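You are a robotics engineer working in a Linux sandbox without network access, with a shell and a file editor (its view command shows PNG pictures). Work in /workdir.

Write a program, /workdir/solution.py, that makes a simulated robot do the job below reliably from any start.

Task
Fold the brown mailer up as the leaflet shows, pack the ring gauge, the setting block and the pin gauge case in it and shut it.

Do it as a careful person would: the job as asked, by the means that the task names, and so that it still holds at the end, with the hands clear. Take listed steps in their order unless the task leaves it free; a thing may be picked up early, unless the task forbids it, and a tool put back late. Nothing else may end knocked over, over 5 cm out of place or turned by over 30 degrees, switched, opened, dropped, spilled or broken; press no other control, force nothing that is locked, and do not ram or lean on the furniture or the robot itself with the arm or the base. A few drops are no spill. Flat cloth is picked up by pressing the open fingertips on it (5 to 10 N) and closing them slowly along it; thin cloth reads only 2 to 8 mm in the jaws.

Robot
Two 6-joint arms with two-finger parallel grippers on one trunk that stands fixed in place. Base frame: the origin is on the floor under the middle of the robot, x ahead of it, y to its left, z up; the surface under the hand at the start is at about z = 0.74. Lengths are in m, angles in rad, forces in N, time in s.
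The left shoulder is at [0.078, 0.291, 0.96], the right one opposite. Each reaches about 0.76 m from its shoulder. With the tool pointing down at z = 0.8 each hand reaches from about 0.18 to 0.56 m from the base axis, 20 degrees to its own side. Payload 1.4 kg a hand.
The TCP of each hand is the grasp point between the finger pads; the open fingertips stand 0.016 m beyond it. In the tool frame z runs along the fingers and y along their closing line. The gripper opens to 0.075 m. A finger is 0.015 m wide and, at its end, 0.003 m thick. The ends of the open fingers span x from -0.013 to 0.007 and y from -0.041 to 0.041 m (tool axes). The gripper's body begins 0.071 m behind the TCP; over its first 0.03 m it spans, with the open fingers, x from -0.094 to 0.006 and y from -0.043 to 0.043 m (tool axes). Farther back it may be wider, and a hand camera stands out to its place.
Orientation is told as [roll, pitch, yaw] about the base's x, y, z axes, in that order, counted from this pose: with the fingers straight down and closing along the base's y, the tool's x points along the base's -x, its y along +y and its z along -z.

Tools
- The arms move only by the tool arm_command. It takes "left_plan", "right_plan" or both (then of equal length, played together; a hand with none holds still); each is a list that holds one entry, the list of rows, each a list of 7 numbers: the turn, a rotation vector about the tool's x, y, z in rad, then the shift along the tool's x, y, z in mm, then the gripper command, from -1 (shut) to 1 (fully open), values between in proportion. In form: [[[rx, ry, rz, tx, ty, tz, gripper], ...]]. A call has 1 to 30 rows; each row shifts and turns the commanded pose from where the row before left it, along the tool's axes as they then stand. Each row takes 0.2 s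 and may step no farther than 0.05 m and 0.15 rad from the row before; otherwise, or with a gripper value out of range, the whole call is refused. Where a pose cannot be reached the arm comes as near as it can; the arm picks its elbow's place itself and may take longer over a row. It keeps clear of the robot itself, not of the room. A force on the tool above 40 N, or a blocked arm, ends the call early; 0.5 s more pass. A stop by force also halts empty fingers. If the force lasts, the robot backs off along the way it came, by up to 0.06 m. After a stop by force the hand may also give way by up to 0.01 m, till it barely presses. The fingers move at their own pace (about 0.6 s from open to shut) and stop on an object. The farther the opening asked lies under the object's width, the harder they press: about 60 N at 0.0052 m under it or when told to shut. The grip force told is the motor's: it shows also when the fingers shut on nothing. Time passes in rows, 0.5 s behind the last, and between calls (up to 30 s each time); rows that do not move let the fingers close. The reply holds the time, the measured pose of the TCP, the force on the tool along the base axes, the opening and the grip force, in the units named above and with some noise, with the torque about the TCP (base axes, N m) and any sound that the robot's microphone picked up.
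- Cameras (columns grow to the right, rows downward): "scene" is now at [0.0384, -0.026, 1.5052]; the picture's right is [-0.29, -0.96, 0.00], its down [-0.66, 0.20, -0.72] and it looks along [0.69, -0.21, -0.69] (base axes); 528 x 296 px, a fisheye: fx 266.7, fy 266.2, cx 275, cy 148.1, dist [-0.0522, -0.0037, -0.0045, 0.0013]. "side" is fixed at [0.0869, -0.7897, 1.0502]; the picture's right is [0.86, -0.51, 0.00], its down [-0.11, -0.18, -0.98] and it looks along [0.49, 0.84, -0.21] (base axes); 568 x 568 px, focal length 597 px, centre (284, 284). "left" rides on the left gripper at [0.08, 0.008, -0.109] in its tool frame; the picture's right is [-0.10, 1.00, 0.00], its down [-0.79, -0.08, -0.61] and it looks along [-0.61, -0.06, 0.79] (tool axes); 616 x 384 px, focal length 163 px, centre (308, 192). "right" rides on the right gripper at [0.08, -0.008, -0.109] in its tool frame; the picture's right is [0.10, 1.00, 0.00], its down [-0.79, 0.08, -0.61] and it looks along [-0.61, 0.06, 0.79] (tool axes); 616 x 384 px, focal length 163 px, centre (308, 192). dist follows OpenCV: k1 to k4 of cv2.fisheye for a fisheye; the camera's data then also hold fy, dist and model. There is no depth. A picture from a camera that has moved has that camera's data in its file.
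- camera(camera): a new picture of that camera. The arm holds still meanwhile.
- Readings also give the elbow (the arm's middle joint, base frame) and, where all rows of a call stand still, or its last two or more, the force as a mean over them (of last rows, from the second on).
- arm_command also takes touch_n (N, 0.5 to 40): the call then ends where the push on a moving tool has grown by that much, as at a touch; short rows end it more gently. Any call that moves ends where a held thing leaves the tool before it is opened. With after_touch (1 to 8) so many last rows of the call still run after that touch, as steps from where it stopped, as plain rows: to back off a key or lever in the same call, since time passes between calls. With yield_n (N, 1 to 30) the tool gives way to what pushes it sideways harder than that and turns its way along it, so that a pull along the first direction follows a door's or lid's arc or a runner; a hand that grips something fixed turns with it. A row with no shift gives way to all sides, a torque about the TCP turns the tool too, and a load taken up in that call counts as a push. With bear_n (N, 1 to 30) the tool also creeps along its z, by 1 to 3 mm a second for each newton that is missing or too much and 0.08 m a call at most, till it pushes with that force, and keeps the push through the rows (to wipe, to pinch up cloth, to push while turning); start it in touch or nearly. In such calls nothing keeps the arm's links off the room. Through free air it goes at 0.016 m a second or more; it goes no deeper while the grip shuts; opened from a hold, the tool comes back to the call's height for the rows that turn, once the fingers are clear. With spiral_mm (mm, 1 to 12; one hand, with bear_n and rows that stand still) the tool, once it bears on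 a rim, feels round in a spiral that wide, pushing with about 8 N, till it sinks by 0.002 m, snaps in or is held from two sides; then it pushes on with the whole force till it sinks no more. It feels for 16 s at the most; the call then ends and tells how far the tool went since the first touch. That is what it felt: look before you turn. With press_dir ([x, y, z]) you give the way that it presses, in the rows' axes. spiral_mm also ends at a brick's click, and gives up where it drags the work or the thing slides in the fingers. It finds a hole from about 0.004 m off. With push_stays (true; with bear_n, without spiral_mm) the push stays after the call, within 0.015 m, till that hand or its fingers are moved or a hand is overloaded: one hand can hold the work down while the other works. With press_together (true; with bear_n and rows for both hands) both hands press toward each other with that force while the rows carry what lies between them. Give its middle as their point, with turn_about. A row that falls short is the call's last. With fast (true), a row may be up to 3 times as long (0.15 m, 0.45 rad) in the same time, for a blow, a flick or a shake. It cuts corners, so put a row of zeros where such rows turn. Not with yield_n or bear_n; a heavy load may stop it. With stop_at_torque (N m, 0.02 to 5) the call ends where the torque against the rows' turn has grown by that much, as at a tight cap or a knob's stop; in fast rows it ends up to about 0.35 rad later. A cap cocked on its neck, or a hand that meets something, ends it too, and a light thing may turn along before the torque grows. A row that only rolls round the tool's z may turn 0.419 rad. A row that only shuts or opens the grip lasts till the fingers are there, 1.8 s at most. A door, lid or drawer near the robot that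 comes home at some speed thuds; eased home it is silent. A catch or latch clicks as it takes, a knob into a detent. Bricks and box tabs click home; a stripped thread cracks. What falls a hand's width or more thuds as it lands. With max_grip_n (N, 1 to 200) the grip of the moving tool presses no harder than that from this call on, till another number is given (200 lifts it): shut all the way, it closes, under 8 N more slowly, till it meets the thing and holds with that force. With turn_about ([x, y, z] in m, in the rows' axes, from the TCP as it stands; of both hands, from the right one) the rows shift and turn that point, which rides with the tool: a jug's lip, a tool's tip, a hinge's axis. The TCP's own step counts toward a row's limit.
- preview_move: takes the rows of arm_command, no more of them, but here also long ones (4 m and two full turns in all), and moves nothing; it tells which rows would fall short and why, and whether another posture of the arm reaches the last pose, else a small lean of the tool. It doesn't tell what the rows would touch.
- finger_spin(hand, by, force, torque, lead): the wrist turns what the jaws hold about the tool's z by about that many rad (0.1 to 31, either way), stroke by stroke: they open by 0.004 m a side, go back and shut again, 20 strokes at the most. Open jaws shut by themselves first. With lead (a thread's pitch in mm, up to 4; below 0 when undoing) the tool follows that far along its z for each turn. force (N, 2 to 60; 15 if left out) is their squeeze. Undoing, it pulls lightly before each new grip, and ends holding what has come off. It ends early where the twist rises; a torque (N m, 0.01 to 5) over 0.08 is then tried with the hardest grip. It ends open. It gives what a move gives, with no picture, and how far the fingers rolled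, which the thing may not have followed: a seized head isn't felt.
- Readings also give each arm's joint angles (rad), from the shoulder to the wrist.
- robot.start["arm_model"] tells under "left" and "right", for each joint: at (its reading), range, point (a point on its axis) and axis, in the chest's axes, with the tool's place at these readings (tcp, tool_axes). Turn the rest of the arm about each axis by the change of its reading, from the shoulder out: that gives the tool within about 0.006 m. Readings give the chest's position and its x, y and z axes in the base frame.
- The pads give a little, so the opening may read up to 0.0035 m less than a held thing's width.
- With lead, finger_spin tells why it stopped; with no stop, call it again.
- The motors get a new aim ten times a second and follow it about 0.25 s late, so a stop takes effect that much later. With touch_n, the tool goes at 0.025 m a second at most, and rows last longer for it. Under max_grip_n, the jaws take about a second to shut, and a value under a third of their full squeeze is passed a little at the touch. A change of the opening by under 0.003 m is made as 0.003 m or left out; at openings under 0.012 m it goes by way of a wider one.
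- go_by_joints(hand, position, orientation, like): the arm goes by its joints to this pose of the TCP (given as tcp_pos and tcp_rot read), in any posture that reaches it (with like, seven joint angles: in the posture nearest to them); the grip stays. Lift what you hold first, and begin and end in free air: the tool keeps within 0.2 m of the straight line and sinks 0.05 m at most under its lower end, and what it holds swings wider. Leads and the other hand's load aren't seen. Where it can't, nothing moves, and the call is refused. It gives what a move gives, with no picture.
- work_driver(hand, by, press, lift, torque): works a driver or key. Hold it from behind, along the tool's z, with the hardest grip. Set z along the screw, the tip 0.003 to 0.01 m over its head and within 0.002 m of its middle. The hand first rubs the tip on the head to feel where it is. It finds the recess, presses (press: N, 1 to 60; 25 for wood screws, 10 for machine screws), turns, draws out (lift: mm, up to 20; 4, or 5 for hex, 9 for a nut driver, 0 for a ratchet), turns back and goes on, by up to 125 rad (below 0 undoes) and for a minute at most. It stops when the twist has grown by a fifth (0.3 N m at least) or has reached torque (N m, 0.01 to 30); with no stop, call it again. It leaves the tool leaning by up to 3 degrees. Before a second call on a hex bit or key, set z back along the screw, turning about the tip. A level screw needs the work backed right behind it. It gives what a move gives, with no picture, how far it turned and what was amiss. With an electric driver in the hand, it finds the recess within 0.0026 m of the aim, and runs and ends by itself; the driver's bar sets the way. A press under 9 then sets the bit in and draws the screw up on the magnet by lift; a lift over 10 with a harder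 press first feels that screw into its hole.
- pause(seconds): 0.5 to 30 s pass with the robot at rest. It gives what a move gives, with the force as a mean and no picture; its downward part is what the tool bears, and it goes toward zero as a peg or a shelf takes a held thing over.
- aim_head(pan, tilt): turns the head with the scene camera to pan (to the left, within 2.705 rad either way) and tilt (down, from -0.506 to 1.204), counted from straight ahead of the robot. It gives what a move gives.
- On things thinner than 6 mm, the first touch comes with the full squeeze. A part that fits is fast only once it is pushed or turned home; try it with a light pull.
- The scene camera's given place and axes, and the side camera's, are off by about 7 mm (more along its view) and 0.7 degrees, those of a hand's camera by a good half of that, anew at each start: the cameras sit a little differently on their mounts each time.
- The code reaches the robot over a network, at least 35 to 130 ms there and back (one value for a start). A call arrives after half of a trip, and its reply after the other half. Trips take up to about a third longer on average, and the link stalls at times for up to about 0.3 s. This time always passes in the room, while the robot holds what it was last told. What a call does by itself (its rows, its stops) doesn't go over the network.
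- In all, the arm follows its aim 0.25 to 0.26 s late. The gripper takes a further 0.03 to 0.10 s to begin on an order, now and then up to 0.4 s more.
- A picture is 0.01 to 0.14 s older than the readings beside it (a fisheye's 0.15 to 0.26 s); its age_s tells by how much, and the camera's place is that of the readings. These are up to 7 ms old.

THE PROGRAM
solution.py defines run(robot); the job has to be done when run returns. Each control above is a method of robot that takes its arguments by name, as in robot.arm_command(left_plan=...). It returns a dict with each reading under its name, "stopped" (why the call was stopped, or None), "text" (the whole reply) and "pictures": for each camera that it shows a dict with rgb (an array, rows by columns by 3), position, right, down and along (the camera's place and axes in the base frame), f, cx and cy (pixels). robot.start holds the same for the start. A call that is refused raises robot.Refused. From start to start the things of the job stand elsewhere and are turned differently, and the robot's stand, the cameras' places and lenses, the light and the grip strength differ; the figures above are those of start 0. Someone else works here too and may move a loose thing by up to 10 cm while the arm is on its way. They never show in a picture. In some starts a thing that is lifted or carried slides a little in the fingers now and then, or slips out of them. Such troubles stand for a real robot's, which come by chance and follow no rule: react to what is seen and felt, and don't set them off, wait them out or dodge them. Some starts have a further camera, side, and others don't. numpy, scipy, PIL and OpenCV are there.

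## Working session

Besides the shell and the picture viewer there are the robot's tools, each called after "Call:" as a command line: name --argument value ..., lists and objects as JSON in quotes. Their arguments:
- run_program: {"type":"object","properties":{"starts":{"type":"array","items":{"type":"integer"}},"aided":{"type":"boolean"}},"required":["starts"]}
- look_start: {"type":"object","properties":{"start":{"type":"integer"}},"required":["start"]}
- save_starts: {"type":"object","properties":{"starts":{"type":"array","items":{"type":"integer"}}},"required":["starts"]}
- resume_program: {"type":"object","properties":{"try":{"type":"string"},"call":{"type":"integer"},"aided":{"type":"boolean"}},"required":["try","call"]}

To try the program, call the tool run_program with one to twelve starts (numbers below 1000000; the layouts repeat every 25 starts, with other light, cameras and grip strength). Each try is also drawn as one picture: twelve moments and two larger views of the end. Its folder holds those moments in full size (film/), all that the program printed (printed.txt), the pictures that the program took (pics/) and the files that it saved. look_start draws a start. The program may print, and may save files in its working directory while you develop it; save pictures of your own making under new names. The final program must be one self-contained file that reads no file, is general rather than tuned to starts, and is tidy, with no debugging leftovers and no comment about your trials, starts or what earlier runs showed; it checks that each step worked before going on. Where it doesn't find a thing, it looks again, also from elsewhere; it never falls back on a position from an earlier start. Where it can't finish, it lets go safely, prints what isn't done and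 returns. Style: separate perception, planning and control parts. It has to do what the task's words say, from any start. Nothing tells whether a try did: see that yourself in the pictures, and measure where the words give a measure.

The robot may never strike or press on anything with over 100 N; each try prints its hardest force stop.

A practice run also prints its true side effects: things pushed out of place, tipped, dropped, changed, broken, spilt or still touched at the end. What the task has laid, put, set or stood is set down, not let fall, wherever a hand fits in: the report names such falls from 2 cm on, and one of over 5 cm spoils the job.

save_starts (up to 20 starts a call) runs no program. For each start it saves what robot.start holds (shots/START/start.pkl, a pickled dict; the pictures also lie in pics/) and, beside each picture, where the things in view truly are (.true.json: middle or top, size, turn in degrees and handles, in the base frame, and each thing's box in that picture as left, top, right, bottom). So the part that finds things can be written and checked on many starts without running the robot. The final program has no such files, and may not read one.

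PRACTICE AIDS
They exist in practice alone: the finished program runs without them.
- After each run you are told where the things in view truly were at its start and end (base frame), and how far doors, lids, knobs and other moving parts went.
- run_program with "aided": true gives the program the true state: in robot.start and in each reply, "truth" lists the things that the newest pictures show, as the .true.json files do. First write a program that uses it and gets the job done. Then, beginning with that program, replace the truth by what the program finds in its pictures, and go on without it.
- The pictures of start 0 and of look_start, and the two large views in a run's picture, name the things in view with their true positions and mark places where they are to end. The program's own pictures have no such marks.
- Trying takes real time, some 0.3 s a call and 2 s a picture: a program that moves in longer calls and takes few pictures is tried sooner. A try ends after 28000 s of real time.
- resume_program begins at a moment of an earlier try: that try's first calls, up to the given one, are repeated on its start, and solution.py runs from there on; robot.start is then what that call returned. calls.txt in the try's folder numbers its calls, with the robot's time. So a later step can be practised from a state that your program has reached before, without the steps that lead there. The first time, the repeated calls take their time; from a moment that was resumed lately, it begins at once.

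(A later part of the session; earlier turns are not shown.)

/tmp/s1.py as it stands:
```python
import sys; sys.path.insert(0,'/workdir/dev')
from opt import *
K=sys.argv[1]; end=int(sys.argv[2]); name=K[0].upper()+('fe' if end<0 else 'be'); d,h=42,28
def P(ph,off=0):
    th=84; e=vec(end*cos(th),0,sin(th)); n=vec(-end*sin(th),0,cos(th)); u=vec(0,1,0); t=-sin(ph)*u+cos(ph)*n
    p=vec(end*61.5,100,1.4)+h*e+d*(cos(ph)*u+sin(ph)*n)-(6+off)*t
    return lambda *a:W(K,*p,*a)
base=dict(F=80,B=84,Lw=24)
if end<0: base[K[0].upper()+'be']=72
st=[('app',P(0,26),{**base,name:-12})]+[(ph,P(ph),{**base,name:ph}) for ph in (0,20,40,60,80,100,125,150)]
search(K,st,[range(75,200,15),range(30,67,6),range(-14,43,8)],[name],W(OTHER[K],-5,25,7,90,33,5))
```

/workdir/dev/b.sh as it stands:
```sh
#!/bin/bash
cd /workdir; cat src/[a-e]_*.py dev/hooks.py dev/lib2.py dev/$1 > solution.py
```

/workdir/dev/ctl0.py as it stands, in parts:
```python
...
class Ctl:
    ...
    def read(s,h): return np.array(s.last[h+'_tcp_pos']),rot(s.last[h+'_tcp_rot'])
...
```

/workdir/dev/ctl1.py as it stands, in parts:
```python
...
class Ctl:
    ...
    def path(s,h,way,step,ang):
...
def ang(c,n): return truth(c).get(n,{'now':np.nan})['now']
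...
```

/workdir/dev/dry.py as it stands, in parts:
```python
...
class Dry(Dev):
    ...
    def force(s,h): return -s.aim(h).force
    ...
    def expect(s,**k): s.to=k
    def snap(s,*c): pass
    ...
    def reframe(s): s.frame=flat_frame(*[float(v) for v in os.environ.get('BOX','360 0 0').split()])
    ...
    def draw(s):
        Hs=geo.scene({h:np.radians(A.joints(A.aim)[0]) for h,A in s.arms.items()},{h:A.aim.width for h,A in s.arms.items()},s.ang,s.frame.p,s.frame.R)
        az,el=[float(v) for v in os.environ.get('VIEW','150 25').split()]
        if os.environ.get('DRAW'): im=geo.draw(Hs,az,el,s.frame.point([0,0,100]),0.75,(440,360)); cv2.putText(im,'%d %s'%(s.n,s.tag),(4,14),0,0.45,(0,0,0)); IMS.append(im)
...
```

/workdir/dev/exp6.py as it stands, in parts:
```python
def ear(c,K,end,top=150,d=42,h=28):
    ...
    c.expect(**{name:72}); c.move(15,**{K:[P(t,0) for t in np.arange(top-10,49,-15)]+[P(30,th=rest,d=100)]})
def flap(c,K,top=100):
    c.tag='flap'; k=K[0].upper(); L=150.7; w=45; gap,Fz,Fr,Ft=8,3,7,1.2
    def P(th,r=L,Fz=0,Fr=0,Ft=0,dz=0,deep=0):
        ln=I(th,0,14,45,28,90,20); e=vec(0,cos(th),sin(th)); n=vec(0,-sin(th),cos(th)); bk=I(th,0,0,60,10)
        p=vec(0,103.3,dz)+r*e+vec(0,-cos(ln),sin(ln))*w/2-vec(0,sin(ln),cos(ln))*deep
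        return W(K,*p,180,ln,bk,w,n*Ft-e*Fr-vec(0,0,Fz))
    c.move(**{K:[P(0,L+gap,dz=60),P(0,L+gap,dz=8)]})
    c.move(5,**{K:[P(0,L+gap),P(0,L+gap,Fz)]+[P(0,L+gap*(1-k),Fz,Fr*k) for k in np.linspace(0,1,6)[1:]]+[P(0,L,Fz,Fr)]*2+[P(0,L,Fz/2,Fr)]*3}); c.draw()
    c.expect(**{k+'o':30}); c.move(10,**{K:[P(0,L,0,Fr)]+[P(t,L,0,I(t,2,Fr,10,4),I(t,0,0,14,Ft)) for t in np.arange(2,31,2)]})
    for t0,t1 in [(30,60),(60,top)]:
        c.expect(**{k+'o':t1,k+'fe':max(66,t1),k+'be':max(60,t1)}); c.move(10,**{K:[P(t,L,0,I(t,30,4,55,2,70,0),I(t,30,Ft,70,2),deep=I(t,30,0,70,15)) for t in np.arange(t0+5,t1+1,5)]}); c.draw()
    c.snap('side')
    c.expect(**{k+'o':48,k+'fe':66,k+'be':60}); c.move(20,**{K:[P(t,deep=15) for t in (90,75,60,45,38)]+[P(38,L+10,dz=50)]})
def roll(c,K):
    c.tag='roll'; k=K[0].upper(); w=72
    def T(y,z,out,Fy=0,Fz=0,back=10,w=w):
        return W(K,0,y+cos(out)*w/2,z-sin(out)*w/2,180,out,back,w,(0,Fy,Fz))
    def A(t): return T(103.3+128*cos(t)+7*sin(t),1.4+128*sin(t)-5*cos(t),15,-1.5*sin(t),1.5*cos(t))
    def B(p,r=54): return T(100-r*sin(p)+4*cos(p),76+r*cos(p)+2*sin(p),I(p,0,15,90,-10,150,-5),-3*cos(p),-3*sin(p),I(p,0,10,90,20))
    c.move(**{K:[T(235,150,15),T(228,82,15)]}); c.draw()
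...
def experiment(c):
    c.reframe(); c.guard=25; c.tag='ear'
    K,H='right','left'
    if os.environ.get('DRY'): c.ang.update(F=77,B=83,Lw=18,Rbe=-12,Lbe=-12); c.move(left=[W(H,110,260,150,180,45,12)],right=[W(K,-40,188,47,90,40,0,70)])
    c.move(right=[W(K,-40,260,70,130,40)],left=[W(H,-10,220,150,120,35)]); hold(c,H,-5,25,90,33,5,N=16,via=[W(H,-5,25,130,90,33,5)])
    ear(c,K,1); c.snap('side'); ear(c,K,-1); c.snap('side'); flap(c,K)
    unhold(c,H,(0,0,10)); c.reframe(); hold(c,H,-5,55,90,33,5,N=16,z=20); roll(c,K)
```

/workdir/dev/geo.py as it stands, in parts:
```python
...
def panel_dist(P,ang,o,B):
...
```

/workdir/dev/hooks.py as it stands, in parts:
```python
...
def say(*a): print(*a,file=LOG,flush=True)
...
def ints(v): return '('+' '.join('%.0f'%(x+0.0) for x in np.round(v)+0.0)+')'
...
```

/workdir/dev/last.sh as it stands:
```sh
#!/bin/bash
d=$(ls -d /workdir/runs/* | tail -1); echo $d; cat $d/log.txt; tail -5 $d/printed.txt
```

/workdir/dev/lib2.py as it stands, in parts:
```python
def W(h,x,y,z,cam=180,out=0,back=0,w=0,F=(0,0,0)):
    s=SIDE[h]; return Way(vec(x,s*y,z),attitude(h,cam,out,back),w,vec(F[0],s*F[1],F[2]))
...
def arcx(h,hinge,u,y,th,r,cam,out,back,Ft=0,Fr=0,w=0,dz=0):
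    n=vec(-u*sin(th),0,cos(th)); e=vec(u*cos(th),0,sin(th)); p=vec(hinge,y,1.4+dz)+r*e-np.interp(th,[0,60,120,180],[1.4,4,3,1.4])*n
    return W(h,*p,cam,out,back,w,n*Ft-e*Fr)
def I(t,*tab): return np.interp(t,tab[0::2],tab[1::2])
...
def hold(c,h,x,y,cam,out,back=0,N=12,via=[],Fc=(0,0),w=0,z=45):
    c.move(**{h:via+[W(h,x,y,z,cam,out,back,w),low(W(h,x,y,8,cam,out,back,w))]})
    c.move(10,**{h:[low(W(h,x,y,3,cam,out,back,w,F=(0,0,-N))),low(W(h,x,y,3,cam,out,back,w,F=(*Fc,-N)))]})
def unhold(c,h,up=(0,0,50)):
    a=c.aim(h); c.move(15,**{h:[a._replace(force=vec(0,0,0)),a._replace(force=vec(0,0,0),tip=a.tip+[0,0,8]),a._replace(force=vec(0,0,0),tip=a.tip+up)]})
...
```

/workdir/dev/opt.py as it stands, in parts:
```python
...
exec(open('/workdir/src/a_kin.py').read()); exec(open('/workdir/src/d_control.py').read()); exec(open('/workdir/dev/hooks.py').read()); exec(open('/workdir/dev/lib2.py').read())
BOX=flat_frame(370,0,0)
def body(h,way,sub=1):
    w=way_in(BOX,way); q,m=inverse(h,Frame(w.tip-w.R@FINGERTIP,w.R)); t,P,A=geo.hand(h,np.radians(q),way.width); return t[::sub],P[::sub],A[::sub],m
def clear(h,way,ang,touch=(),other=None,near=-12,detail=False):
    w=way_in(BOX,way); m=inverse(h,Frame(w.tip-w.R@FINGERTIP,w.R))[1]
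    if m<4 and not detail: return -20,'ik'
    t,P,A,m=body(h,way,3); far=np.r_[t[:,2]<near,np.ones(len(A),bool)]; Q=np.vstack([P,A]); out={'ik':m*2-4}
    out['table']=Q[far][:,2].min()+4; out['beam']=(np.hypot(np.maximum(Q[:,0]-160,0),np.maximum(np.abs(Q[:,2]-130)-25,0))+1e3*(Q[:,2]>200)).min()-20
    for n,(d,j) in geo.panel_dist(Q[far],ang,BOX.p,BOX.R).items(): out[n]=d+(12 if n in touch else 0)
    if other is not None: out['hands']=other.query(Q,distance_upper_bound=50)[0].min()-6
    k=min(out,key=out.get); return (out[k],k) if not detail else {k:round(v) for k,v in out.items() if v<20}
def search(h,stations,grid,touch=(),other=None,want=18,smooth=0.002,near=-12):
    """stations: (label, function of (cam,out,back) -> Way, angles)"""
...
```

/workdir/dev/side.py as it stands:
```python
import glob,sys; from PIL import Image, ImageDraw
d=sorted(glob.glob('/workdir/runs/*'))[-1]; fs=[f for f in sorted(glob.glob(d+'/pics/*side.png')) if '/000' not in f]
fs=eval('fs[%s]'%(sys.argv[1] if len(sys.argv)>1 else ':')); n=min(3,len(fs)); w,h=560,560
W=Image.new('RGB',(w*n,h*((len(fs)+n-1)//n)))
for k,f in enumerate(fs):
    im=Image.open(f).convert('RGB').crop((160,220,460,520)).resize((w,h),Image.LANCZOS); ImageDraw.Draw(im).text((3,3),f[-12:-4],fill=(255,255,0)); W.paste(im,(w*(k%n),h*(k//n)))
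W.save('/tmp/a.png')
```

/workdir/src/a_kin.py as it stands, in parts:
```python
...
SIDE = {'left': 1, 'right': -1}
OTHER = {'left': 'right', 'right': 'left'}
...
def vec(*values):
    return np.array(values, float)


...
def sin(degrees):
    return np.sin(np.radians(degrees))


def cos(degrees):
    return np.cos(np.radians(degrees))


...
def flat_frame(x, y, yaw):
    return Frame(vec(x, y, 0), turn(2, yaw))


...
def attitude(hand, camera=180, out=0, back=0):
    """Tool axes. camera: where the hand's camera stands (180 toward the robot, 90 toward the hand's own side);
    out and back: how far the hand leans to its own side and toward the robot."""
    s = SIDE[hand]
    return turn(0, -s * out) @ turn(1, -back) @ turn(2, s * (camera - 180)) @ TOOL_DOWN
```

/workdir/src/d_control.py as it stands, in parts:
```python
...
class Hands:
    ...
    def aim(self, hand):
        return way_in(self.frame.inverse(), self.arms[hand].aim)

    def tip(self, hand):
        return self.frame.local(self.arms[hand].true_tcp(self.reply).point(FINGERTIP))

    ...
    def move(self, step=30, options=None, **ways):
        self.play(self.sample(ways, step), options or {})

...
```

```bash
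cd /workdir/dev; ./last.sh | cut -c1-160
```

```text
/workdir/runs/044_start2
        box (371 5 -1) z1 t0 F=69 Lfe=-1 Rfe=-1 Rbe=1 Rt=-1 Ri=1 Rw=1
restored /workdir/runs/035_start2/states.pkl 24
opened     F=59.8 Lfe=-1.1 Rfe=-1.1 Lo=-0.0 Ro=-0.0 F (-1 3 0)
  rest     F=59.8 Lfe=-1.1 Rfe=-1.1 Lo=-0.0 Ro=-0.0 F (-1 1 0)
closed     F=96.8 Lfe=-1.1 Rfe=-1.1 Lo=-0.4 Ro=-0.0 F (-2 0 -1)
  rest     F=72.8 Lfe=-1.1 Rfe=-1.1 Lo=-0.0 Ro=-0.1 F (1 -2 -1)
closed     F=135.6 Lfe=-1.4 Rfe=-1.4 Lo=0.0 Ro=-0.0 F (-4 -1 3)
  rest     F=75.5 Lfe=-1.4 Rfe=-1.4 Lo=0.0 Ro=-0.0 F (2 -2 -1)
closed     F=139.5 Lfe=-6.5 Rfe=-6.5 Lo=0.0 Ro=-0.0 F (-6 2 7)
  rest     F=79.9 Lfe=-1.1 Rfe=-1.1 Lo=0.0 Ro=-0.0 F (1 -2 -1)
opened     F=71.8 Lfe=-1.1 Rfe=-1.1 Lo=0.0 Ro=-0.0 F (1 -1 0)
  rest     F=71.7 Lfe=-1.1 Rfe=-1.1 Lo=0.0 Ro=-0.0 F (0 -1 0)
closed     F=96.5 Lfe=-1.1 Rfe=-1.1 Lo=-0.0 Ro=-0.1 F (-3 2 -1)
  rest     F=79.9 Lfe=-1.1 Rfe=-1.1 Lo=-0.0 Ro=-0.2 F (1 -2 0)
opened     F=62.4 Lfe=-1.1 Rfe=-1.1 Lo=-0.0 Ro=-0.1 F (2 -2 -1)
  rest     F=63.3 Lfe=-1.1 Rfe=-1.1 Lo=-0.0 Ro=-0.1 F (-1 1 0)
closed     F=96.4 Lfe=-1.1 Rfe=-1.1 Lo=-0.0 Ro=-0.2 F (-3 2 0)
  rest     F=79.9 Lfe=-1.1 Rfe=-1.1 Lo=0.1 Ro=-0.1 F (1 -2 -1)
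closed     F=136.0 Lfe=-1.9 Rfe=-1.9 Lo=0.0 Ro=-0.0 F (-6 2 2)
  rest     F=79.9 Lfe=-1.3 Rfe=-1.3 Lo=-0.0 Ro=-0.0 F (1 -2 -1)
closed     F=146.3 Lfe=-19.2 Rfe=-19.2 Lo=0.0 Ro=0.0 F (-9 0 22)
  rest     F=84.6 Lfe=-8.3 Rfe=-8.3 Lo=-0.0 Ro=-0.0 F (2 -1 0)
opened     F=72.1 Lfe=-8.3 Rfe=-8.3 Lo=-0.0 Ro=-0.0 F (3 -2 -1)
  rest     F=72.1 Lfe=-8.3 Rfe=-8.3 Lo=-0.0 Ro=-0.0 F (1 -2 0)
closed     F=96.0 Lfe=-8.3 Rfe=-8.3 Lo=-0.0 Ro=-0.1 F (-4 4 1)
  rest     F=84.6 Lfe=-8.3 Rfe=-8.3 Lo=-0.0 Ro=-0.1 F (1 -2 -1)
opened     F=62.0 Lfe=-8.3 Rfe=-8.3 Lo=-0.0 Ro=-0.0 F (2 -2 -1)
  rest     F=67.1 Lfe=-8.2 Rfe=-8.2 Lo=-0.0 Ro=-0.0 F (-2 1 -1)
closed     F=95.8 Lfe=-8.2 Rfe=-8.2 Lo=-0.0 Ro=-0.1 F (-3 2 0)
  rest     F=84.6 Lfe=-8.2 Rfe=-8.2 Lo=-0.0 Ro=-0.1 F (2 -1 0)
opened     F=50.0 Lfe=-5.7 Rfe=-5.8 Lo=-0.0 Ro=-0.2 F (2 2 1)
  rest     F=67.1 Lfe=-5.7 Rfe=-5.8 Lo=-0.0 Ro=-0.0 F (-1 1 -2)
closed     F=95.7 Lfe=-5.7 Rfe=-5.8 Lo=-0.0 Ro=-0.1 F (-3 2 -1)
  rest     F=84.6 Lfe=-5.7 Rfe=-5.9 Lo=-0.0 Ro=-0.1 F (1 -2 -1)
closed     F=137.3 Lfe=-6.1 Rfe=-6.2 Lo=0.0 Ro=-0.0 F (-4 1 2)
  rest     F=84.6 Lfe=-6.5 Rfe=-6.5 Lo=-0.0 Ro=-0.0 F (1 -2 0)
closed     F=150.7 Lfe=-31.1 Rfe=-31.1 Lo=0.0 Ro=0.0 F (-8 0 32)
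  rest     F=87.4 Lfe=-17.3 Rfe=-17.3 Lo=0.0 Ro=-0.0 F (1 -2 0)
```

```bash
cd /workdir/dev; python3 - <<'EOF'
s=open('opt.py').read()
s=s.replace("out[n]=d+(12 if n in touch else 0)","out[n]=d+(40 if n in touch else 0)\n    high=Q[far][Q[far][:,2]>w.tip[2]+HIGH]\n    for n,(d,j) in geo.panel_dist(high,ang,BOX.p,BOX.R).items():\n        if n in touch: out[n+'^']=d+5")
s=s.replace("BOX=flat","HIGH=26\nBOX=flat")
open('opt.py','w').write(s)
s=open('/tmp/s1.py').read()
s=s.replace("d,h=42,28","d,h=44,20").replace("range(75,200,15)","range(75,215,15)")
open('/tmp/s1.py','w').write(s)
EOF
(python3 /tmp/s1.py right 1 > /tmp/o1 &  python3 /tmp/s1.py right -1 > /tmp/o2; wait); cat /tmp/o1 /tmp/o2
```

```text
app (195, 60, 34) {'Ri': 16, 'Rbe^': 15}
0 (195, 60, 34) {'Ri': 19}
20 (195, 60, 34) {}
40 (195, 60, 34) {}
60 (195, 54, 34) {}
80 (195, 54, 34) {}
100 (195, 54, 34) {}
125 (195, 54, 34) {'Rfe': 17}
150 (210, 48, 34) {'F': 18, 'Rfe': 20, 'Rw': 18}
app (165, 66, 10) {'beam': 17, 'Rfe^': 18}
0 (165, 66, 10) {'Rfe^': 19}
20 (165, 60, 18) {'Rfe^': 17}
40 (150, 60, 18) {'Rfe^': 19}
60 (150, 54, 18) {}
80 (135, 54, 18) {'Rbe': 20}
100 (120, 54, 18) {'Rbe': 19}
125 (120, 54, 10) {'Rbe': 18}
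150 (120, 54, 2) {'F': 15, 'Rfe^': 19}
```

```bash
cd /workdir/dev; python3 - <<'EOF'
s=open('exp6.py').read()
i=s.index('def flap')
s='''def ear(c,K,end,top=150,d=44,h=20):
    name=K[0].upper()+('fe' if end<0 else 'be'); wall='F' if end<0 else 'B'
    def att(ph): return (I(ph,10,165,100,120),I(ph,0,62,60,54),I(ph,0,12,20,17,100,17,150,2)) if end<0 else (I(ph,120,195,150,205),I(ph,40,59,60,54,150,50),I(ph,0,30,30,34))
    def P(ph,Ft=0,d=d,off=0,th=84,h=h):
        e=vec(end*cos(th),0,sin(th)); n=vec(-end*sin(th),0,cos(th)); u=vec(0,1,0); t=-sin(ph)*u+cos(ph)*n
        p=vec(end*61.5,100,1.4)+h*e+d*(cos(ph)*u+sin(ph)*n)-(6+off)*t
        return W(K,*p,*att(ph),0,t*Ft)
    a=P(0,off=24,d=100); c.move(**{K:[a._replace(tip=a.tip+[0,SIDE[K]*25,25]),a]}); c.move(15,**{K:[P(0,off=24)]}); c.draw()
    for t0,t1 in [(0,45),(45,90),(90,top)]:
        c.expect(**{name:t1}); c.move(7,**{K:[P(t,2) for t in np.arange(t0+(7.5 if t0 else 0),t1+1,7.5)]}); c.draw()
    c.expect(**{name:86}); c.move(6,**{K:[P(t,I(t,100,0,top,1)) for t in np.arange(top-7.5,74,-7.5)]+[P(60)]})
    c.move(20,**{K:[P(30,h=35),P(0,off=22,d=30,h=45),P(0,off=22,d=-15,h=45)]})
    c.expect(**{wall:92}); c.move(5,**{K:[P(0,1.5,d=-15,h=45,th=96)]*2})
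    c.expect(**{wall:85}); c.move(4,**{K:[P(0,0,d=-15,h=45,off=10)]}); c.move(20,**{K:[P(0,off=20,d=0,h=45),P(0,off=20,d=90,h=45)]})
'''+s[i:]
s=s.replace("c.move(20,**{K:[P(t,deep=15) for t in (90,75,60,45,38)]+[P(38,L+10,dz=50)]})","c.move(12,**{K:[P(t,deep=15) for t in (90,75,60,45,38)]+[P(38,L+10,dz=50)]})").replace("max(66,t1)","max(86,min(t1,90))").replace("max(60,t1)","max(86,min(t1,90))").replace("k+'fe':66,k+'be':60","k+'fe':86,k+'be':86")
open('exp6.py','w').write(s)
EOF
./b.sh exp6.py; BOX="368 4 -2" python3 dry.py | tail -n +3
```

```text
11 ear [8]: Rbe r 3@7(7 9 -18); Rw r -1@7(-23 43 -77); B r 3@7(7 9 -18)
12 ear [8]: B r -0@2(5 8 -12); Rbe r -1@3(5 8 -12); Rw r -1@3(-30 39 -71)
13 ear [5]: B r -0@4(5 8 -12); Rbe r -1@2(5 8 -12); Rw r -1@3(-30 39 -71)
14 ear [6]: Rw r 2@0(-17 43 -71)
15 ear [9]: beam-cmd r 0@6(83 20 -135); beam r 3@6(73 20 -128)
16 ear [4]: beam r 28@0(73 20 -128); Rfe r 6@3(-30 6 -12)
17 ear [14]: beam r 27@1(83 20 -135); Rfe r 6@0(-27 6 -12)
21 ear [9]: beam-cmd r 4@6(83 20 -135); beam r 3@5(76 20 -130); Rfe r 6@8(-27 6 -12); F r 6@8(-23 7 -12)
22 ear [8]: F l 2@7(6 -43 -71); beam r 2@1(83 20 -135); F r 5@6(-9 7 -12); Rfe r 5@6(-9 7 -12); beam-cmd r 7@1(83 20 -135)
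23 ear [5]: beam-cmd r 2@4(83 20 -135); F l 4@0(6 -43 -71); beam r 4@4(83 20 -135); F r 5@0(-13 7 -12); Rfe r 5@0(-16 7 -12)
24 ear [6]: beam r 2@5(76 20 -130); beam-cmd r 0@1(76 20 -130)
25 flap [11]: beam-cmd r 0@0(97 20 -115); beam r 0@0(88 15 -128)
29 flap [16]: T r 2@15(-92 22 -55)
30 flap [23]: T r 2@0(-92 22 -55); Ri r 4@15(5 30 -12)
35 roll [12]: Ri r 7@11(5 44 -12)
36 roll [6]: T r 3@2(-92 56 -55); Ri r 5@1(5 44 -12)
37 roll [6]: T r 6@0(-92 36 -55)
```

```bash
cd /workdir/dev; python3 - <<'EOF'
s=open('opt.py').read()
s=s.replace("np.maximum(np.abs(Q[:,2]-130)-25,0))+1e3","np.maximum(Q[:,2]-155,0))+1e3").replace("BOX=flat_frame(370,0,0)","BOX=flat_frame(*[float(v) for v in os.environ.get('BOX','370 0 0').split()])")
open('opt.py','w').write(s)
s=open('/tmp/s1.py').read()
s=s.replace("range(75,215,15)","range(45,185,15)").replace("range(30,67,6)","range(24,67,6)")
open('/tmp/s1.py','w').write(s)
EOF
(python3 /tmp/s1.py right -1 > /tmp/o1 &  BOX="400 0 0" python3 /tmp/s1.py right -1 > /tmp/o2; wait); cat /tmp/o1 /tmp/o2
```

```text
app (165, 66, -14) {'Ri': 15, 'Rfe^': 19}
0 (150, 66, -6) {'Ri': 20, 'Rfe^': 20}
20 (150, 66, 2) {'table': 18, 'Rfe^': 18}
40 (150, 60, 10) {'Rfe^': 18}
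60 (150, 54, 10) {'Rfe^': 19}
80 (135, 54, 18) {'Rbe': 20}
100 (120, 54, 18) {'Rbe': 19}
125 (120, 54, 10) {'Rbe': 18}
150 (120, 54, 2) {'F': 15, 'Rfe^': 19}
app (165, 66, 2) {'Rfe^': 17}
0 (165, 66, 2) {}
20 (150, 66, 2) {'table': 18, 'Rfe^': 18}
40 (150, 60, 10) {'Rfe^': 18}
60 (150, 54, 10) {'Rfe^': 19}
80 (135, 54, 18) {'Rbe': 20}
100 (120, 54, 18) {'Rbe': 19}
125 (120, 54, 10) {'Rbe': 18}
150 (120, 54, 2) {'F': 15, 'Rfe^': 19}
```

```bash
cd /workdir/dev; cat > /tmp/s2.py <<'EOF'
import sys; sys.path.insert(0,'/workdir/dev')
from opt import *
K=sys.argv[1]; end=-1; name=K[0].upper()+'fe'; d,h=44,26
def P(ph,off=0,w=40):
    th=84; e=vec(end*cos(th),0,sin(th)); n=vec(-end*sin(th),0,cos(th)); u=vec(0,1,0); t=-sin(ph)*u+cos(ph)*n
    p=vec(end*61.5,100,1.4)+h*e+d*(cos(ph)*u+sin(ph)*n)-(3+off)*t
    def f(*a):
        ax=attitude('left',*a)[:,1]*-1
        return W(K,*(p+ax*w/2),*a,w)
    return f
base=dict(F=80,B=84,Lw=24); base[K[0].upper()+'be']=86
st=[('app',P(0,20,45),{**base,name:-8})]+[(ph,P(ph,0,45 if ph<100 else 36),{**base,name:ph}) for ph in (0,20,40,60,80,100,125,150)]
search(K,st,[range(120,271,15),range(-10,40,8),range(-10,35,8)],[name],W(OTHER[K],-5,40,7,90,33,5))
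EOF
(python3 /tmp/s2.py right > /tmp/o1 &  python3 /tmp/s2.py left > /tmp/o2; wait); cat /tmp/o1 /tmp/o2
```

```text
app (210, 38, -10) {'Rfe^': 17}
0 (195, 38, -2) {}
20 (195, 38, 6) {}
40 (195, 30, 14) {}
60 (195, 22, 22) {}
80 (195, 22, 22) {}
100 (195, 22, 22) {'Rbe': 18, 'Rfe^': 17}
125 (195, 30, 22) {'F': 17, 'Rbe': 15, 'Rfe^': 15}
150 (180, 38, 14) {'F': 11, 'Rbe': 12, 'Rfe^': 13}
app (225, 30, 6) {'Lfe^': 18}
0 (225, 30, 14) {'Lfe^': 17}
20 (225, 30, 14) {'Lfe^': 20}
40 (210, 30, 22) {}
60 (210, 30, 30) {}
80 (195, 30, 30) {'Lw': 18}
100 (180, 30, 30) {'beam': 20, 'Lbe': 19, 'Lfe^': 16}
125 (180, 30, 22) {'F': 18, 'Lbe': 14, 'Lw': 18, 'Lfe^': 15}
150 (180, 38, 14) {'F': 11, 'Lbe': 12, 'Lfe^': 12}
```

```bash
cd /workdir/dev; sed -e 's/range(45,185,15)/range(135,271,15)/; s/range(24,67,6)/range(-6,45,7)/; s/d,h=44,20/d,h=44,24/; s/=72/=86/; s/-5,25,7/-5,35,7/' /tmp/s1.py > /tmp/s3.py
(python3 /tmp/s3.py right -1 > /tmp/o1 &  python3 /tmp/s3.py left -1 > /tmp/o2; wait); cat /tmp/o1 /tmp/o2
```

```text
app (255, 36, 10) {'Rfe^': 15}
0 (255, 29, 26) {'ik': 9, 'beam': 11, 'Rfe^': 10}
20 (240, 36, 26) {'ik': 19, 'beam': 16, 'Rfe^': 15}
40 (240, 43, 26) {'beam': 18, 'Ri': 18}
60 (240, 43, 18) {'Ri': 19}
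80 (240, 43, 18) {'Ri': 20}
100 (240, 43, 18) {}
125 (240, 43, 10) {'Ri': 19}
150 (240, 43, 2) {'F': 15, 'Rbe': 18, 'Ro': 16, 'Rt': 16, 'Ri': 16, 'Rfe^': 16}
app (255, 36, 10) {'Lfe^': 14}
0 (255, 29, 26) {'ik': 9, 'beam': 11, 'Lfe^': 9}
20 (240, 36, 26) {'ik': 19, 'beam': 17, 'Lfe^': 15}
40 (240, 36, 26) {'Lfe^': 19}
60 (240, 36, 26) {}
80 (240, 36, 26) {}
100 (240, 43, 18) {}
125 (240, 43, 10) {'Lbe': 19}
150 (240, 43, 2) {'F': 15, 'Lbe': 18, 'Lo': 18, 'Lt': 17, 'Li': 18, 'Lfe^': 15}
```

```bash
cd /workdir/dev; python3 - <<'EOF'
s=open('exp6.py').read()
i=s.index('def flap')
s='''def ear(c,K,end,top=150,d=44,h=22):
    name=K[0].upper()+('fe' if end<0 else 'be')
    def att(ph): return (I(ph,0,230,150,238),I(ph,0,38,60,42),I(ph,0,14,100,16,150,3)) if end<0 else (I(ph,120,195,150,205),I(ph,40,58,60,54,150,50),I(ph,0,30,30,34))
    def P(ph,Ft=0,d=d,off=0,th=84,h=h):
        e=vec(end*cos(th),0,sin(th)); n=vec(-end*sin(th),0,cos(th)); u=vec(0,1,0); t=-sin(ph)*u+cos(ph)*n
        p=vec(end*61.5,100,1.4)+h*e+d*(cos(ph)*u+sin(ph)*n)-(6+off)*t
        return W(K,*p,*att(ph),0,t*Ft)
    a=P(0,off=24,d=95); c.move(**{K:[a._replace(tip=a.tip+[0,SIDE[K]*15,25]),a]}); c.move(15,**{K:[P(0,off=24)]}); c.draw()
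    for t0,t1 in [(0,45),(45,90),(90,top)]:
        c.expect(**{name:t1}); c.move(7,**{K:[P(t,2) for t in np.arange(t0+(7.5 if t0 else 0),t1+1,7.5)]}); c.draw()
    c.expect(**{name:86}); c.move(6,**{K:[P(t,I(t,100,0,top,1)) for t in np.arange(top-7.5,74,-7.5)]+[P(60)]})
    c.move(20,**{K:[P(40,d=90,h=30)]})
def straighten(c,K):
    c.tag='straight'
    def B(t,y=118,Ft=0): return arcx(K,61.5,1,y,t,140,180,50,0,Ft)
    c.move(**{K:[W(K,60,215,80,185,50,15),B(60,200),B(60)]}); c.expect(B=92); c.move(8,**{K:[B(75),B(95,Ft=1)]}); c.expect(B=85); c.move(5,**{K:[B(76)]}); c.move(**{K:[B(72,200)]})
def straighten_front(c,K):
    def F(t,y=70,Ft=0,r=58): return arcx(K,-61.5,-1,y,t,r,240,30,15,Ft)
    c.move(**{K:[W(K,-60,160,100,240,30,15),F(58,90,r=105),F(55)]}); c.expect(F=92); c.move(6,**{K:[F(97,Ft=1.5)]}); c.expect(F=85); c.move(4,**{K:[F(72)]}); c.move(**{K:[F(68,r=110),W(K,-30,200,110,200,20,10)]})
'''+s[i:]
s=s.replace("ear(c,K,1); c.snap('side'); ear(c,K,-1); c.snap('side');","ear(c,K,1); straighten(c,K); c.move(right=[W(K,0,230,90,200,40,15)]); c.tag='ear'; ear(c,K,-1); straighten_front(c,K); c.snap('side');")
s=s.replace("bk=I(th,0,0,60,10)","bk=I(th,0,0,60,18)").replace("back=10,w=w","back=18,w=w").replace("I(p,0,10,90,20)","I(p,0,18,90,22)")
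open('exp6.py','w').write(s)
EOF
./b.sh exp6.py; BOX="368 4 -2" python3 dry.py | tail -n +3
```

```text
13 straight [12]: Rw r -1@11(-4 -8 -18)
14 straight [10]: Rw r -1@0(-1 -6 -18)
17 ear [6]: beam r 0@5(97 -20 -115); beam-cmd r 0@5(97 -20 -115)
18 ear [4]: beam r 0@0(97 -20 -115); beam-cmd r 0@1(97 -20 -115)
19 ear [10]: beam r 8@0(97 -20 -115); beam-cmd r 20@1(97 -20 -115)
24 ear [9]: beam-cmd r 16@6(6 -43 -88); beam r 17@6(6 -43 -88)
25 ear [8]: F l 2@7(6 -43 -71); beam r 27@0(87 -20 -108); F r -1@3(-23 7 -12); Rfe r -1@3(-23 7 -12)
26 ear [7]: F l 3@0(6 -43 -71); F r 0@1(-20 0 -12); Rfe r 2@1(-23 0 -12)
33 flap [23]: Ri r 3@14(5 30 -12)
38 roll [12]: Ri r 6@11(5 44 -12)
39 roll [6]: Ri r 4@1(5 44 -12)
```

```bash
cd /workdir/dev; python3 - <<'EOF'
s=open('exp6.py').read()
s=s.replace("(I(ph,0,230,150,238),I(ph,0,38,60,42),I(ph,0,14,100,16,150,3))","(I(ph,0,253,45,240),I(ph,0,36,60,42),I(ph,0,7,40,16,100,16,150,3))")
s=s.replace("y=118","y=132").replace("B(60,200),B(60)","B(55,200),B(55)").replace("W(K,60,215,80,185,50,15)","W(K,70,225,70,185,50,15)")
s=s.replace("hold(c,H,-5,25,90,33,5,N=16,via=[W(H,-5,25,130,90,33,5)])","hold(c,H,1,30,90,31,2,N=16,via=[W(H,-5,25,130,90,33,5)])").replace("hold(c,H,-5,55,90,33,5,N=16,z=20)","hold(c,H,1,55,90,31,2,N=16,z=20)")
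s=s.replace("r,240,30,15,Ft)","r,252,25,10,Ft)").replace("W(K,-60,160,100,240,30,15)","W(K,-50,180,100,245,30,10)")
open('exp6.py','w').write(s)
EOF
./b.sh exp6.py; BOX="368 4 -2" python3 dry.py | tail -n +3
```

```text
13 straight [14]: Lid l -1@11arm; T l -1@12arm; Rw r -1@11(7 -2 -14)
14 straight [10]: Lid l -1@1arm; T l -1@0arm; Rw r -1@2(5 8 -12)
24 ear [9]: beam-cmd r 25@6(6 -43 -77); beam r 26@6(6 -43 -77)
25 ear [8]: F r -0@4(-20 7 -12); Rfe r 0@3(-23 7 -12)
26 ear [7]: F r 1@3(-23 7 -12); Rfe r 3@3(-23 7 -12)
27 ear [11]: ik r 4@1(35 -5 150 12 77 114)
33 flap [23]: Ri r 3@14(5 30 -12)
38 roll [12]: Ri r 6@11(5 44 -12)
39 roll [6]: Ri r 4@1(5 44 -12)
```

```bash
cd /workdir/dev; python3 - <<'EOF'
s=open('exp6.py').read()
s=s.replace("hold(c,H,1,30,90,31,2,N=16,via=[W(H,-5,25,130,90,33,5)])","hold(c,H,-5,50,90,23,10,N=16,via=[W(H,-5,50,120,90,23,10)])").replace("unhold(c,H,(0,0,10)); c.reframe(); hold(c,H,1,55,90,31,2,N=16,z=20); ","")
s=s.replace("r,252,25,10,Ft)","r,248,25,12,Ft)").replace("F(68,r=110),W(K,-30,200,110,200,20,10)","F(68,r=100),W(K,-60,180,100,240,30,10),W(K,-20,220,100,200,20,5)")
open('exp6.py','w').write(s)
EOF
./b.sh exp6.py; BOX="368 4 -2" python3 dry.py | tail -n +3
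```

```text
13 straight [14]: Rw r -1@11(7 -2 -14)
14 straight [10]: Rw r -1@2(5 8 -12)
24 ear [9]: beam-cmd r 22@6(6 -43 -81); beam r 23@6(6 -43 -81)
25 ear [8]: F l 0@6(6 -43 -71); F r -1@3(-23 7 -12); Rfe r 0@3(-23 7 -12)
26 ear [7]: F l 0@2(6 -43 -71); F r 1@3(-23 7 -12); Rfe r 3@1(-23 0 -12)
30 flap [16]: F l 4@0(6 -43 -71)
31 flap [12]: F l 4@0(6 -43 -71)
32 flap [16]: F l 4@0(6 -43 -71)
33 flap [23]: F l 4@0(6 -43 -71); Ri r 3@14(5 30 -12)
35 roll [12]: F l 4@0(6 -43 -71); Ri r 6@11(5 44 -12)
36 roll [6]: F l 4@0(6 -43 -71); Ri r 4@1(5 44 -12)
37 roll [6]: F l 4@0(6 -43 -71)
38 roll [4]: F l 4@0(6 -43 -71)
39 roll [6]: hands 11@2(-94 -12 -71)(7 59 -55); F l 4@0(6 -43 -71)
```

```bash
cd /workdir/dev; cat > /tmp/s4.py <<'EOF'
import sys; sys.path.insert(0,'/workdir/dev')
from opt import *
H='left'; res=[]
for x,cam,out,back in itertools.product((-20,-10,0,10,20),(60,75,90,105,120),(5,12,19,26,33),(-5,0,5,10,15,20)):
    way=W(H,x,45,7,cam,out,back); r=[clear(H,way,dict(F=f,B=b,Lw=24,Lfe=-10,Lbe=-10)) for f,b in ((93,93),)]
    res.append((min(r),x,cam,out,back))
for r in sorted(res)[::-1][:14]: print(round(r[0][0]),r[0][1],r[1:])
EOF
python3 /tmp/s4.py
```

```text
14 T (20, 90, 5, 15)
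13 T (20, 90, 12, 15)
13 F (20, 90, 19, 15)
13 F (0, 90, 5, 10)
12 T (-10, 90, 5, 5)
12 Lw (10, 60, 33, 5)
12 F (10, 90, 5, 15)
11 T (0, 75, 26, 5)
11 T (-10, 90, 12, 5)
11 F (10, 75, 26, 10)
11 F (0, 90, 12, 10)
11 F (10, 90, 12, 15)
10 F (20, 90, 26, 15)
10 F (-10, 90, 5, 10)
```

```bash
cd /workdir/dev; python3 - <<'EOF'
s=open('exp6.py').read()
s=s.replace("hold(c,H,-5,50,90,23,10,N=16,via=[W(H,-5,50,120,90,23,10)])","hold(c,H,12,50,85,20,12,N=16,via=[W(H,0,50,120,85,20,12)])").replace("r,248,25,12,Ft)","r,250,25,9,Ft)")
open('exp6.py','w').write(s)
EOF
./b.sh exp6.py; BOX="368 4 -2" python3 dry.py | tail -n +3
```

```text
13 straight [14]: Rw r -1@11(7 -2 -14)
14 straight [10]: Rw r -1@2(5 8 -12)
24 ear [9]: beam-cmd r 26@6(6 -43 -77); beam r 27@6(6 -43 -77)
25 ear [8]: F r -1@3(-23 7 -12); Rfe r -1@3(-23 7 -12)
26 ear [7]: F r 0@4(-23 7 -12); Rfe r 3@4(-23 7 -12)
33 flap [23]: Ri r 3@14(5 30 -12)
35 roll [12]: Ri r 6@11(5 44 -12)
36 roll [6]: Ri r 4@1(5 44 -12)
38 roll [4]: hands 10@3(-94 15 -97)(-23 59 -55)
39 roll [6]: hands 8@2(-94 43 -88)(-53 59 -55)
```

Call:
resume_program --try "042_start2" --call 58 --aided true

```text
start 2: the program ran to its end; ended at 249 s after 45 calls; force stops 1, the hardest at 40 N; side effects: mailer is still touched; picture: runs/045_start2/film.png
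truly, at the start (base frame, m): brown mailer middle [0.389, 0.031, 0.741], turned -88.0 degrees; ring gauge middle [0.727, 0.368, 0.748], turned -105.0 degrees; brown mailer inside top [0.393, 0.031, 0.743], turned -88.0 degrees; setting block middle [0.535, 0.274, 0.748], turned 149.0 degrees; pin gauge case middle [0.511, -0.377, 0.748], turned -105.0 degrees; brown mailer right front ear middle [0.297, -0.1, 0.741], turned to -0.0 degrees (shut 90.0, open 0.0); brown mailer front wall middle [0.292, 0.027, 0.741], turned to 0.0 degrees (shut 90.0, open 0.0); brown mailer right outer wall middle [0.394, -0.109, 0.741], turned to -0.0 degrees (shut 90.0, open 0.0); brown mailer right wall top middle [0.396, -0.149, 0.741], turned to 0.0 degrees (shut 90.0, open 0.0); brown mailer right inner wall middle [0.397, -0.188, 0.741], turned to 0.0 degrees (shut 90.0, open 0.0); brown mailer right back ear middle [0.491, -0.093, 0.741], turned to 0.0 degrees (shut 90.0, open 0.0); brown mailer left front ear middle [0.288, 0.155, 0.741], turned to -0.0 degrees (shut 90.0, open 0.0); brown mailer back wall middle [0.488, 0.034, 0.741], turned to -0.0 degrees (shut 90.0, open 0.0); brown mailer left inner wall middle [0.382, 0.25, 0.741], turned to 0.0 degrees (shut 90.0, open 0.0); brown mailer left outer wall middle [0.385, 0.171, 0.741], turned to 0.0 degrees (shut 90.0, open 0.0); brown mailer left wall top middle [0.383, 0.211, 0.741], turned to 0.0 degrees (shut 90.0, open 0.0)
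truly, at the end (base frame, m): brown mailer middle [0.368, 0.003, 0.741], turned -91.0 degrees; ring gauge middle [0.727, 0.368, 0.748], turned -105.0 degrees; brown mailer inside top [0.372, 0.003, 0.743], turned -91.0 degrees; pin gauge case middle [0.511, -0.377, 0.748], turned -105.0 degrees; brown mailer right front ear middle [0.326, -0.101, 0.78], turned to 77.8 degrees (shut 90.0, open 0.0); brown mailer right back ear middle [0.405, -0.105, 0.78], turned to 73.2 degrees (shut 90.0, open 0.0); brown mailer left outer wall middle [0.371, 0.143, 0.742], turned to 0.0 degrees (shut 90.0, open 0.0); brown mailer back wall middle [0.433, 0.002, 0.778], turned to 83.1 degrees (shut 90.0, open 0.0); brown mailer left back ear middle [0.442, 0.129, 0.776], turned to -11.3 degrees (shut 90.0, open 0.0); brown mailer front wall middle [0.301, 0.005, 0.777], turned to 82.4 degrees (shut 90.0, open 0.0); brown mailer right lid wing middle [0.442, -0.118, 0.874], turned to 1.8 degrees (shut 90.0, open 0.0); brown mailer left front ear middle [0.302, 0.132, 0.776], turned to -5.4 degrees (shut 90.0, open 0.0); brown mailer right outer wall middle [0.364, -0.137, 0.742], turned to 0.7 degrees (shut 90.0, open 0.0); brown mailer lid middle [0.445, 0.002, 0.873], turned to -0.2 degrees (shut 90.0, open 0.0); brown mailer left wall top middle [0.372, 0.183, 0.742], turned to 0.3 degrees (shut 90.0, open 0.0); brown mailer right wall top middle [0.364, -0.176, 0.742], turned to -0.7 degrees (shut 90.0, open 0.0)
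truly, parts that move: brown mailer right front ear turns from 90 (shut) to 0 (open) degrees: -0 at the start, -5.5 to 154 on the way, 77.8 at the end; brown mailer front wall turns from 90 (shut) to 0 (open) degrees: 0 at the start, 0 to 92.2 on the way, 82.4 at the end; brown mailer right outer wall turns from 90 (shut) to 0 (open) degrees: -0 at the start, -0 to 0.7 on the way, 0.7 at the end; brown mailer right wall top turns from 90 (shut) to 0 (open) degrees: 0 at the start, -0.7 to 0 on the way, -0.7 at the end; brown mailer right inner wall turns from 90 (shut) to 0 (open) degrees: 0 at the start, -0.7 to 0.5 on the way, -0.7 at the end; brown mailer right back ear turns from 90 (shut) to 0 (open) degrees: 0 at the start, -11.6 to 145.6 on the way, 73.2 at the end; brown mailer left front ear turns from 90 (shut) to 0 (open) degrees: -0 at the start, -5.5 to -0 on the way, -5.4 at the end; brown mailer back wall turns from 90 (shut) to 0 (open) degrees: -0 at the start, -0 to 91.6 on the way, 83.1 at the end
```

```bash
cd /workdir/dev; ./last.sh | cut -c1-160; python3 side.py 2:
```

```text
/workdir/runs/045_start2
        box (368 4 -2) z0 t0 F=77 B=83 Lbe=-12 Lw=18 Rfe=-6 Rbe=-12 Rw=-1
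restored /workdir/runs/042_start2/states.pkl 58
#59 160s ear | r (-40 -260 70) err(0 0 1) F(-3 2 0) w0.0 | l (-10 220 150) err(0 -1 0) F(3 1 0) w0.0
        box (368 4 -2) z0 t0 Lfe=-6 Rfe=-6 Rbe=-12 Lbe=-12 Rw=-1 Lw=18
#60 163s ear | l (12 50 11) err(-3 0 -2) F(0 0 2) w0.0
        box (368 4 -2) z0 t0 F=77 B=83 Lfe=-6 Rfe=-6 Lbe=-12 Lid=1 Lw=18
#61 165s ear | l (12 50 6) err(-7 2 -3) F(-2 0 21) w0.0
#62 168s ear | r (94 -195 20) err(-4 1 -2) F(1 -1 -1) w0.0
        box (368 4 -2) z0 t0 F=77 B=83 Lfe=-5 Rbe=-12 Lbe=-12 Rw=-1 Lw=18
#63 170s ear | r (94 -144 20) err(-2 -2 -2) F(1 -2 0) w0.0
#64 172s ear | r (37 -135 26) err(-5 2 0) F(1 -1 -5) w0.0
        box (368 4 -2) z0 t0 F=77 B=85 Lfe=-5 Rfe=-5 Rbe=52 Lbe=-12 Rw=-1
#65 174s ear | r (20 -106 28) err(-2 3 4) F(0 -1 -3) w0.0
        box (368 4 -2) z0 t0 F=77 B=84 Lfe=-5 Rfe=-5 Rbe=91 Lbe=-12 Rw=-1
#66 176s ear | r (37 -65 26) err(7 1 4) F(-1 -2 0) w0.0
        box (368 4 -2) z0 t0 F=77 B=67 Lfe=-5 Rfe=-5 Rbe=146 Lbe=-12 Lid=1 Rw=-1
#67 179s ear | r (29 -127 27) err(1 0 -3) F(0 0 2) w0.0
        box (368 4 -2) z0 t0 F=77 B=67 Lfe=-5 Rfe=-5 Rbe=73 Lbe=-11 Rw=-1
#68 181s ear | r (12 -173 37) err(-3 0 -1) F(0 2 0) w0.0
#69 184s straight | r (145 -132 114) err(-1 1 -5) F(4 -1 -1) w0.0
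        box (368 4 -2) z0 t0 F=77 B=67 Lfe=-5 Rbe=73 Lbe=-11 Lid=1 Rw=-1 Lw=18
#70 187s straight | r (53 -132 141) err(5 0 -2) F(5 -1 -1) w0.0
        box (368 4 -2) z0 t0 F=77 B=92 Lfe=-5 Rbe=73 Lbe=-11 Rw=14 Lw=18
#71 190s straight | r (99 -132 136) err(0 -2 -2) F(-5 2 2) w0.0
        box (368 4 -2) z0 t0 F=77 B=84 Lfe=-5 Rbe=73 Lbe=-11 Rw=2 Lw=18
#72 191s straight | r (108 -200 133) err(2 -2 -2) F(4 -1 0) w0.0
#73 192s straight | r (0 -230 90) err(-1 0 -1) F(3 -2 -1) w0.0
        box (368 4 -2) z0 t0 F=77 B=84 Lfe=-5 Rfe=-5 Lbe=-11 Lw=18
#74 195s ear | r (-94 -195 20) err(-5 0 0) F(0 -1 2) w0.0
#75 196s ear | r (-94 -144 20) err(-5 -2 -1) F(1 -2 -1) w0.0
#76 199s ear | r (-37 -135 26) err(1 1 0) F(0 -2 -1) w0.0
        box (368 4 -2) z0 t0 F=86 B=84 Lfe=-5 Rfe=41 Rbe=73 Lbe=-11 Lw=18
#77 201s ear | r (-20 -106 28) err(1 2 1) F(0 -1 1) w0.0
        box (368 4 -2) z0 t0 F=82 B=84 Lfe=-5 Rfe=92 Rbe=73 Lbe=-11 Rw=2
#78 203s ear | r (-37 -65 26) err(-7 0 -2) F(-2 -1 1) w0.0
        box (368 4 -2) z0 t0 F=72 B=84 Lfe=-5 Rfe=154 Rbe=73 Lbe=-11 Lw=18
#79 206s ear | r (-29 -127 27) err(-4 -2 0) F(1 1 0) w0.0
        box (368 4 -2) z0 t0 F=72 B=84 Lfe=-5 Rfe=78 Rbe=73 Lbe=-11 Lw=18
#80 207s ear | r (-12 -173 37) err(3 -1 1) F(0 2 -1) w0.0
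        box (368 4 -2) z0 t0 F=72 B=84 Lfe=-5 Rfe=78 Rbe=73 Lbe=-11 Rw=2
#81 210s ear | r (-98 -70 47) err(1 -1 0) F(-2 -2 2) w0.0
        box (368 4 -2) z0 t0 F=72 B=84 Lfe=-5 Rfe=78 Rbe=73 Lbe=-11 Lw=18
#82 212s ear | r (-58 -70 59) err(-9 -3 -5) F(-5 0 -1) w0.0
        box (369 4 -1) z0 t0 F=92 B=84 Lfe=-5 Rfe=78 Rbe=73 Lbe=-11 Lw=18
#83 214s ear | r (-83 -70 55) err(-1 -2 0) F(2 -1 0) w0.0
        box (369 4 -1) z0 t0 F=82 B=84 Lfe=-5 Rfe=78 Rbe=73 Lbe=-11 Lw=18
#84 217s ear | r (-20 -220 100) err(0 -1 0) F(-4 0 -1) w0.0
        box (369 4 -1) z0 t0 F=82 B=84 Lfe=-5 Rfe=78 Lbe=-11 Lw=18
#85 pic side
#86 219s flap | r (0 -240 13) err(-3 0 -2) F(0 0 2) w44.9
        box (369 4 -1) z0 t0 F=82 B=84 Lfe=-5 Rfe=78 Rbe=73 Lbe=-11 Lw=18
#87 222s flap | r (0 -232 5) err(-4 4 -1) F(0 -6 5) w45.4
        box (369 4 -1) z0 t0 F=82 B=83 Lfe=-5 Rfe=78 Rbe=73 Lbe=-11 Lw=18
#88 226s flap | r (0 -213 84) err(-7 13 3) F(3 0 -1) w44.9
        box (369 4 -1) z0 t0 F=82 B=83 Lfe=-5 Rfe=78 Rbe=73 Ro=1 Rt=-1 Ri=-1 Lbe=-11 Rw=2
#89 229s flap | r (0 -154 130) err(-3 7 2) F(2 -1 -1) w44.9
        box (369 4 -1) z0 t0 F=82 B=83 Lfe=-5 Rfe=78 Rbe=73 Ro=1 Lbe=-11 Rw=2 Lw=18
#90 233s flap | r (0 -51 142) err(1 10 3) F(-1 -1 1) w44.9
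        box (369 4 -1) z0 t0 F=82 B=83 Lfe=-5 Rfe=78 Rbe=73 Lbe=-11 Rw=2 Lw=18
#91 pic side
#92 238s flap | r (0 -210 159) err(1 -1 2) F(1 1 -2) w44.9
#93 240s roll | r (0 -263 73) err(-3 0 -2) F(0 0 2) w72.1
        box (369 4 -1) z0 t0 F=82 B=83 Lfe=-5 Ro=1 Rt=-1 Ri=-1 Lbe=-11 Lw=18
#94 243s roll | r (0 -145 120) err(0 7 1) F(-3 -1 0) w72.1
        box (369 4 -1) z0 t0 F=82 B=83 Lfe=-5 Rfe=78 Rbe=73 Ro=1 Rt=-1 Lbe=-11 Rw=2 Lw=18
#95 pic side
#96 245s roll | r (0 -112 120) err(-1 11 -1) F(-2 -1 0) w72.1
        box (369 4 -1) z0 t0 F=82 B=83 Lfe=-5 Rfe=78 Rbe=73 Ro=1 Lbe=-11 Rw=2 Lw=18
#97 pic side
#98 247s roll | r (0 -91 106) err(-3 5 -6) F(-1 -1 0) w72.1
#99 pic side
#100 249s roll | r (-1 -82 82) err(0 0 0) F(0 1 -1) w72.1
   !! stopped in row 4 (left hand): the force on the tool passed its limit at 40 N (the readings are from after the stop) (forearm on the other arm); the comman
        box (368 3 -1) z0 t0 F=82 B=83 Lfe=-5 Rfe=78 Rbe=73 Ro=1 Rt=-1 Lbe=-11 Rw=2
TROUBLE a move fell short: stopped in row 4 (left hand): the force on the tool passed its limit at 40 N (the readings are from after the stop) (forearm on the o
#101 pic left
#102 pic right
        box (368 3 -1) z0 t0 F=82 B=83 Lfe=-5 Rfe=78 Rbe=73 Ro=1 Lbe=-11 Rw=2
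#103 pic side
```

```bash
cd /workdir/dev; cat > exp8.py <<'EOF'
def trial(c,K,lean,Fz,Fr,Fr2,Fz2,bk=0,x=5,w=45,rate=2,Ft=1.2,top=10):
    k=K[0].upper(); L=150.7; gap=7
    def P(th,r=L,Fz=0,Fr=0,Ft=0,dz=0):
        ln=lean+0.3*th; e=vec(0,cos(th),sin(th)); n=vec(0,-sin(th),cos(th))
        p=vec(x,103.3,dz+7*abs(sin(bk)))+r*e+vec(0,-cos(ln),sin(ln))*w/2
        return W(K,*p,180,ln,bk,w,n*Ft-e*Fr-vec(0,0,Fz))
    c.move(**{K:[P(0,L+gap,dz=30),P(0,L+gap,dz=8)]})
    c.move(5,**{K:[P(0,L+gap),P(0,L+gap,Fz)]+[P(0,L+gap*(1-k),Fz,Fr*k) for k in np.linspace(0,1,6)[1:]]+[P(0,L,Fz,Fr)]*2+[P(0,L,Fz2,Fr2)]*3})
    e0=c.tip(K)-c.aim(K).tip; f0=c.force(K)
    c.move(10,**{K:[P(0,L,0,Fr2)]+[P(t,L,0,Fr2,I(t,0,0,14,Ft)) for t in np.arange(rate,top+.1,rate)]})
    e1=c.tip(K)-c.aim(K).tip; a=[c.ang[k+n] for n in 'oti']
    say('lean %d Fz %d Fr %d>%d Fz2 %.1f bk %d rate %.1f'%(lean,Fz,Fr,Fr2,Fz2,bk,rate),ints(e0),ints(f0),ints(e1),ints(a),'OK' if sum(a)>6 else 'SLIP',ints(c.box))
    c.move(10,**{K:[P(4,L,0,2),P(4,L+10),P(4,L+10,dz=25),P(0,L-12,dz=30),P(0,L-12,dz=2,Fz=3),P(0,L-12,dz=2,Fz=3),P(0,L-12,dz=25)]}); c.reframe()
def experiment(c):
    c.reframe(); c.quiet=True; c.guard=25; K='right'
    for lean in (14,4,24):
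        for Fz,Fr,Fr2,Fz2 in ((3,7,7,1.5),(4,11,7,2),(4,11,11,4),(6,12,8,6),(2,9,9,2)):
            for bk in (0,6):
                trial(c,K,lean,Fz,Fr,Fr2,Fz2,bk)
EOF
./b.sh exp8.py
```

```text
(no output)
```

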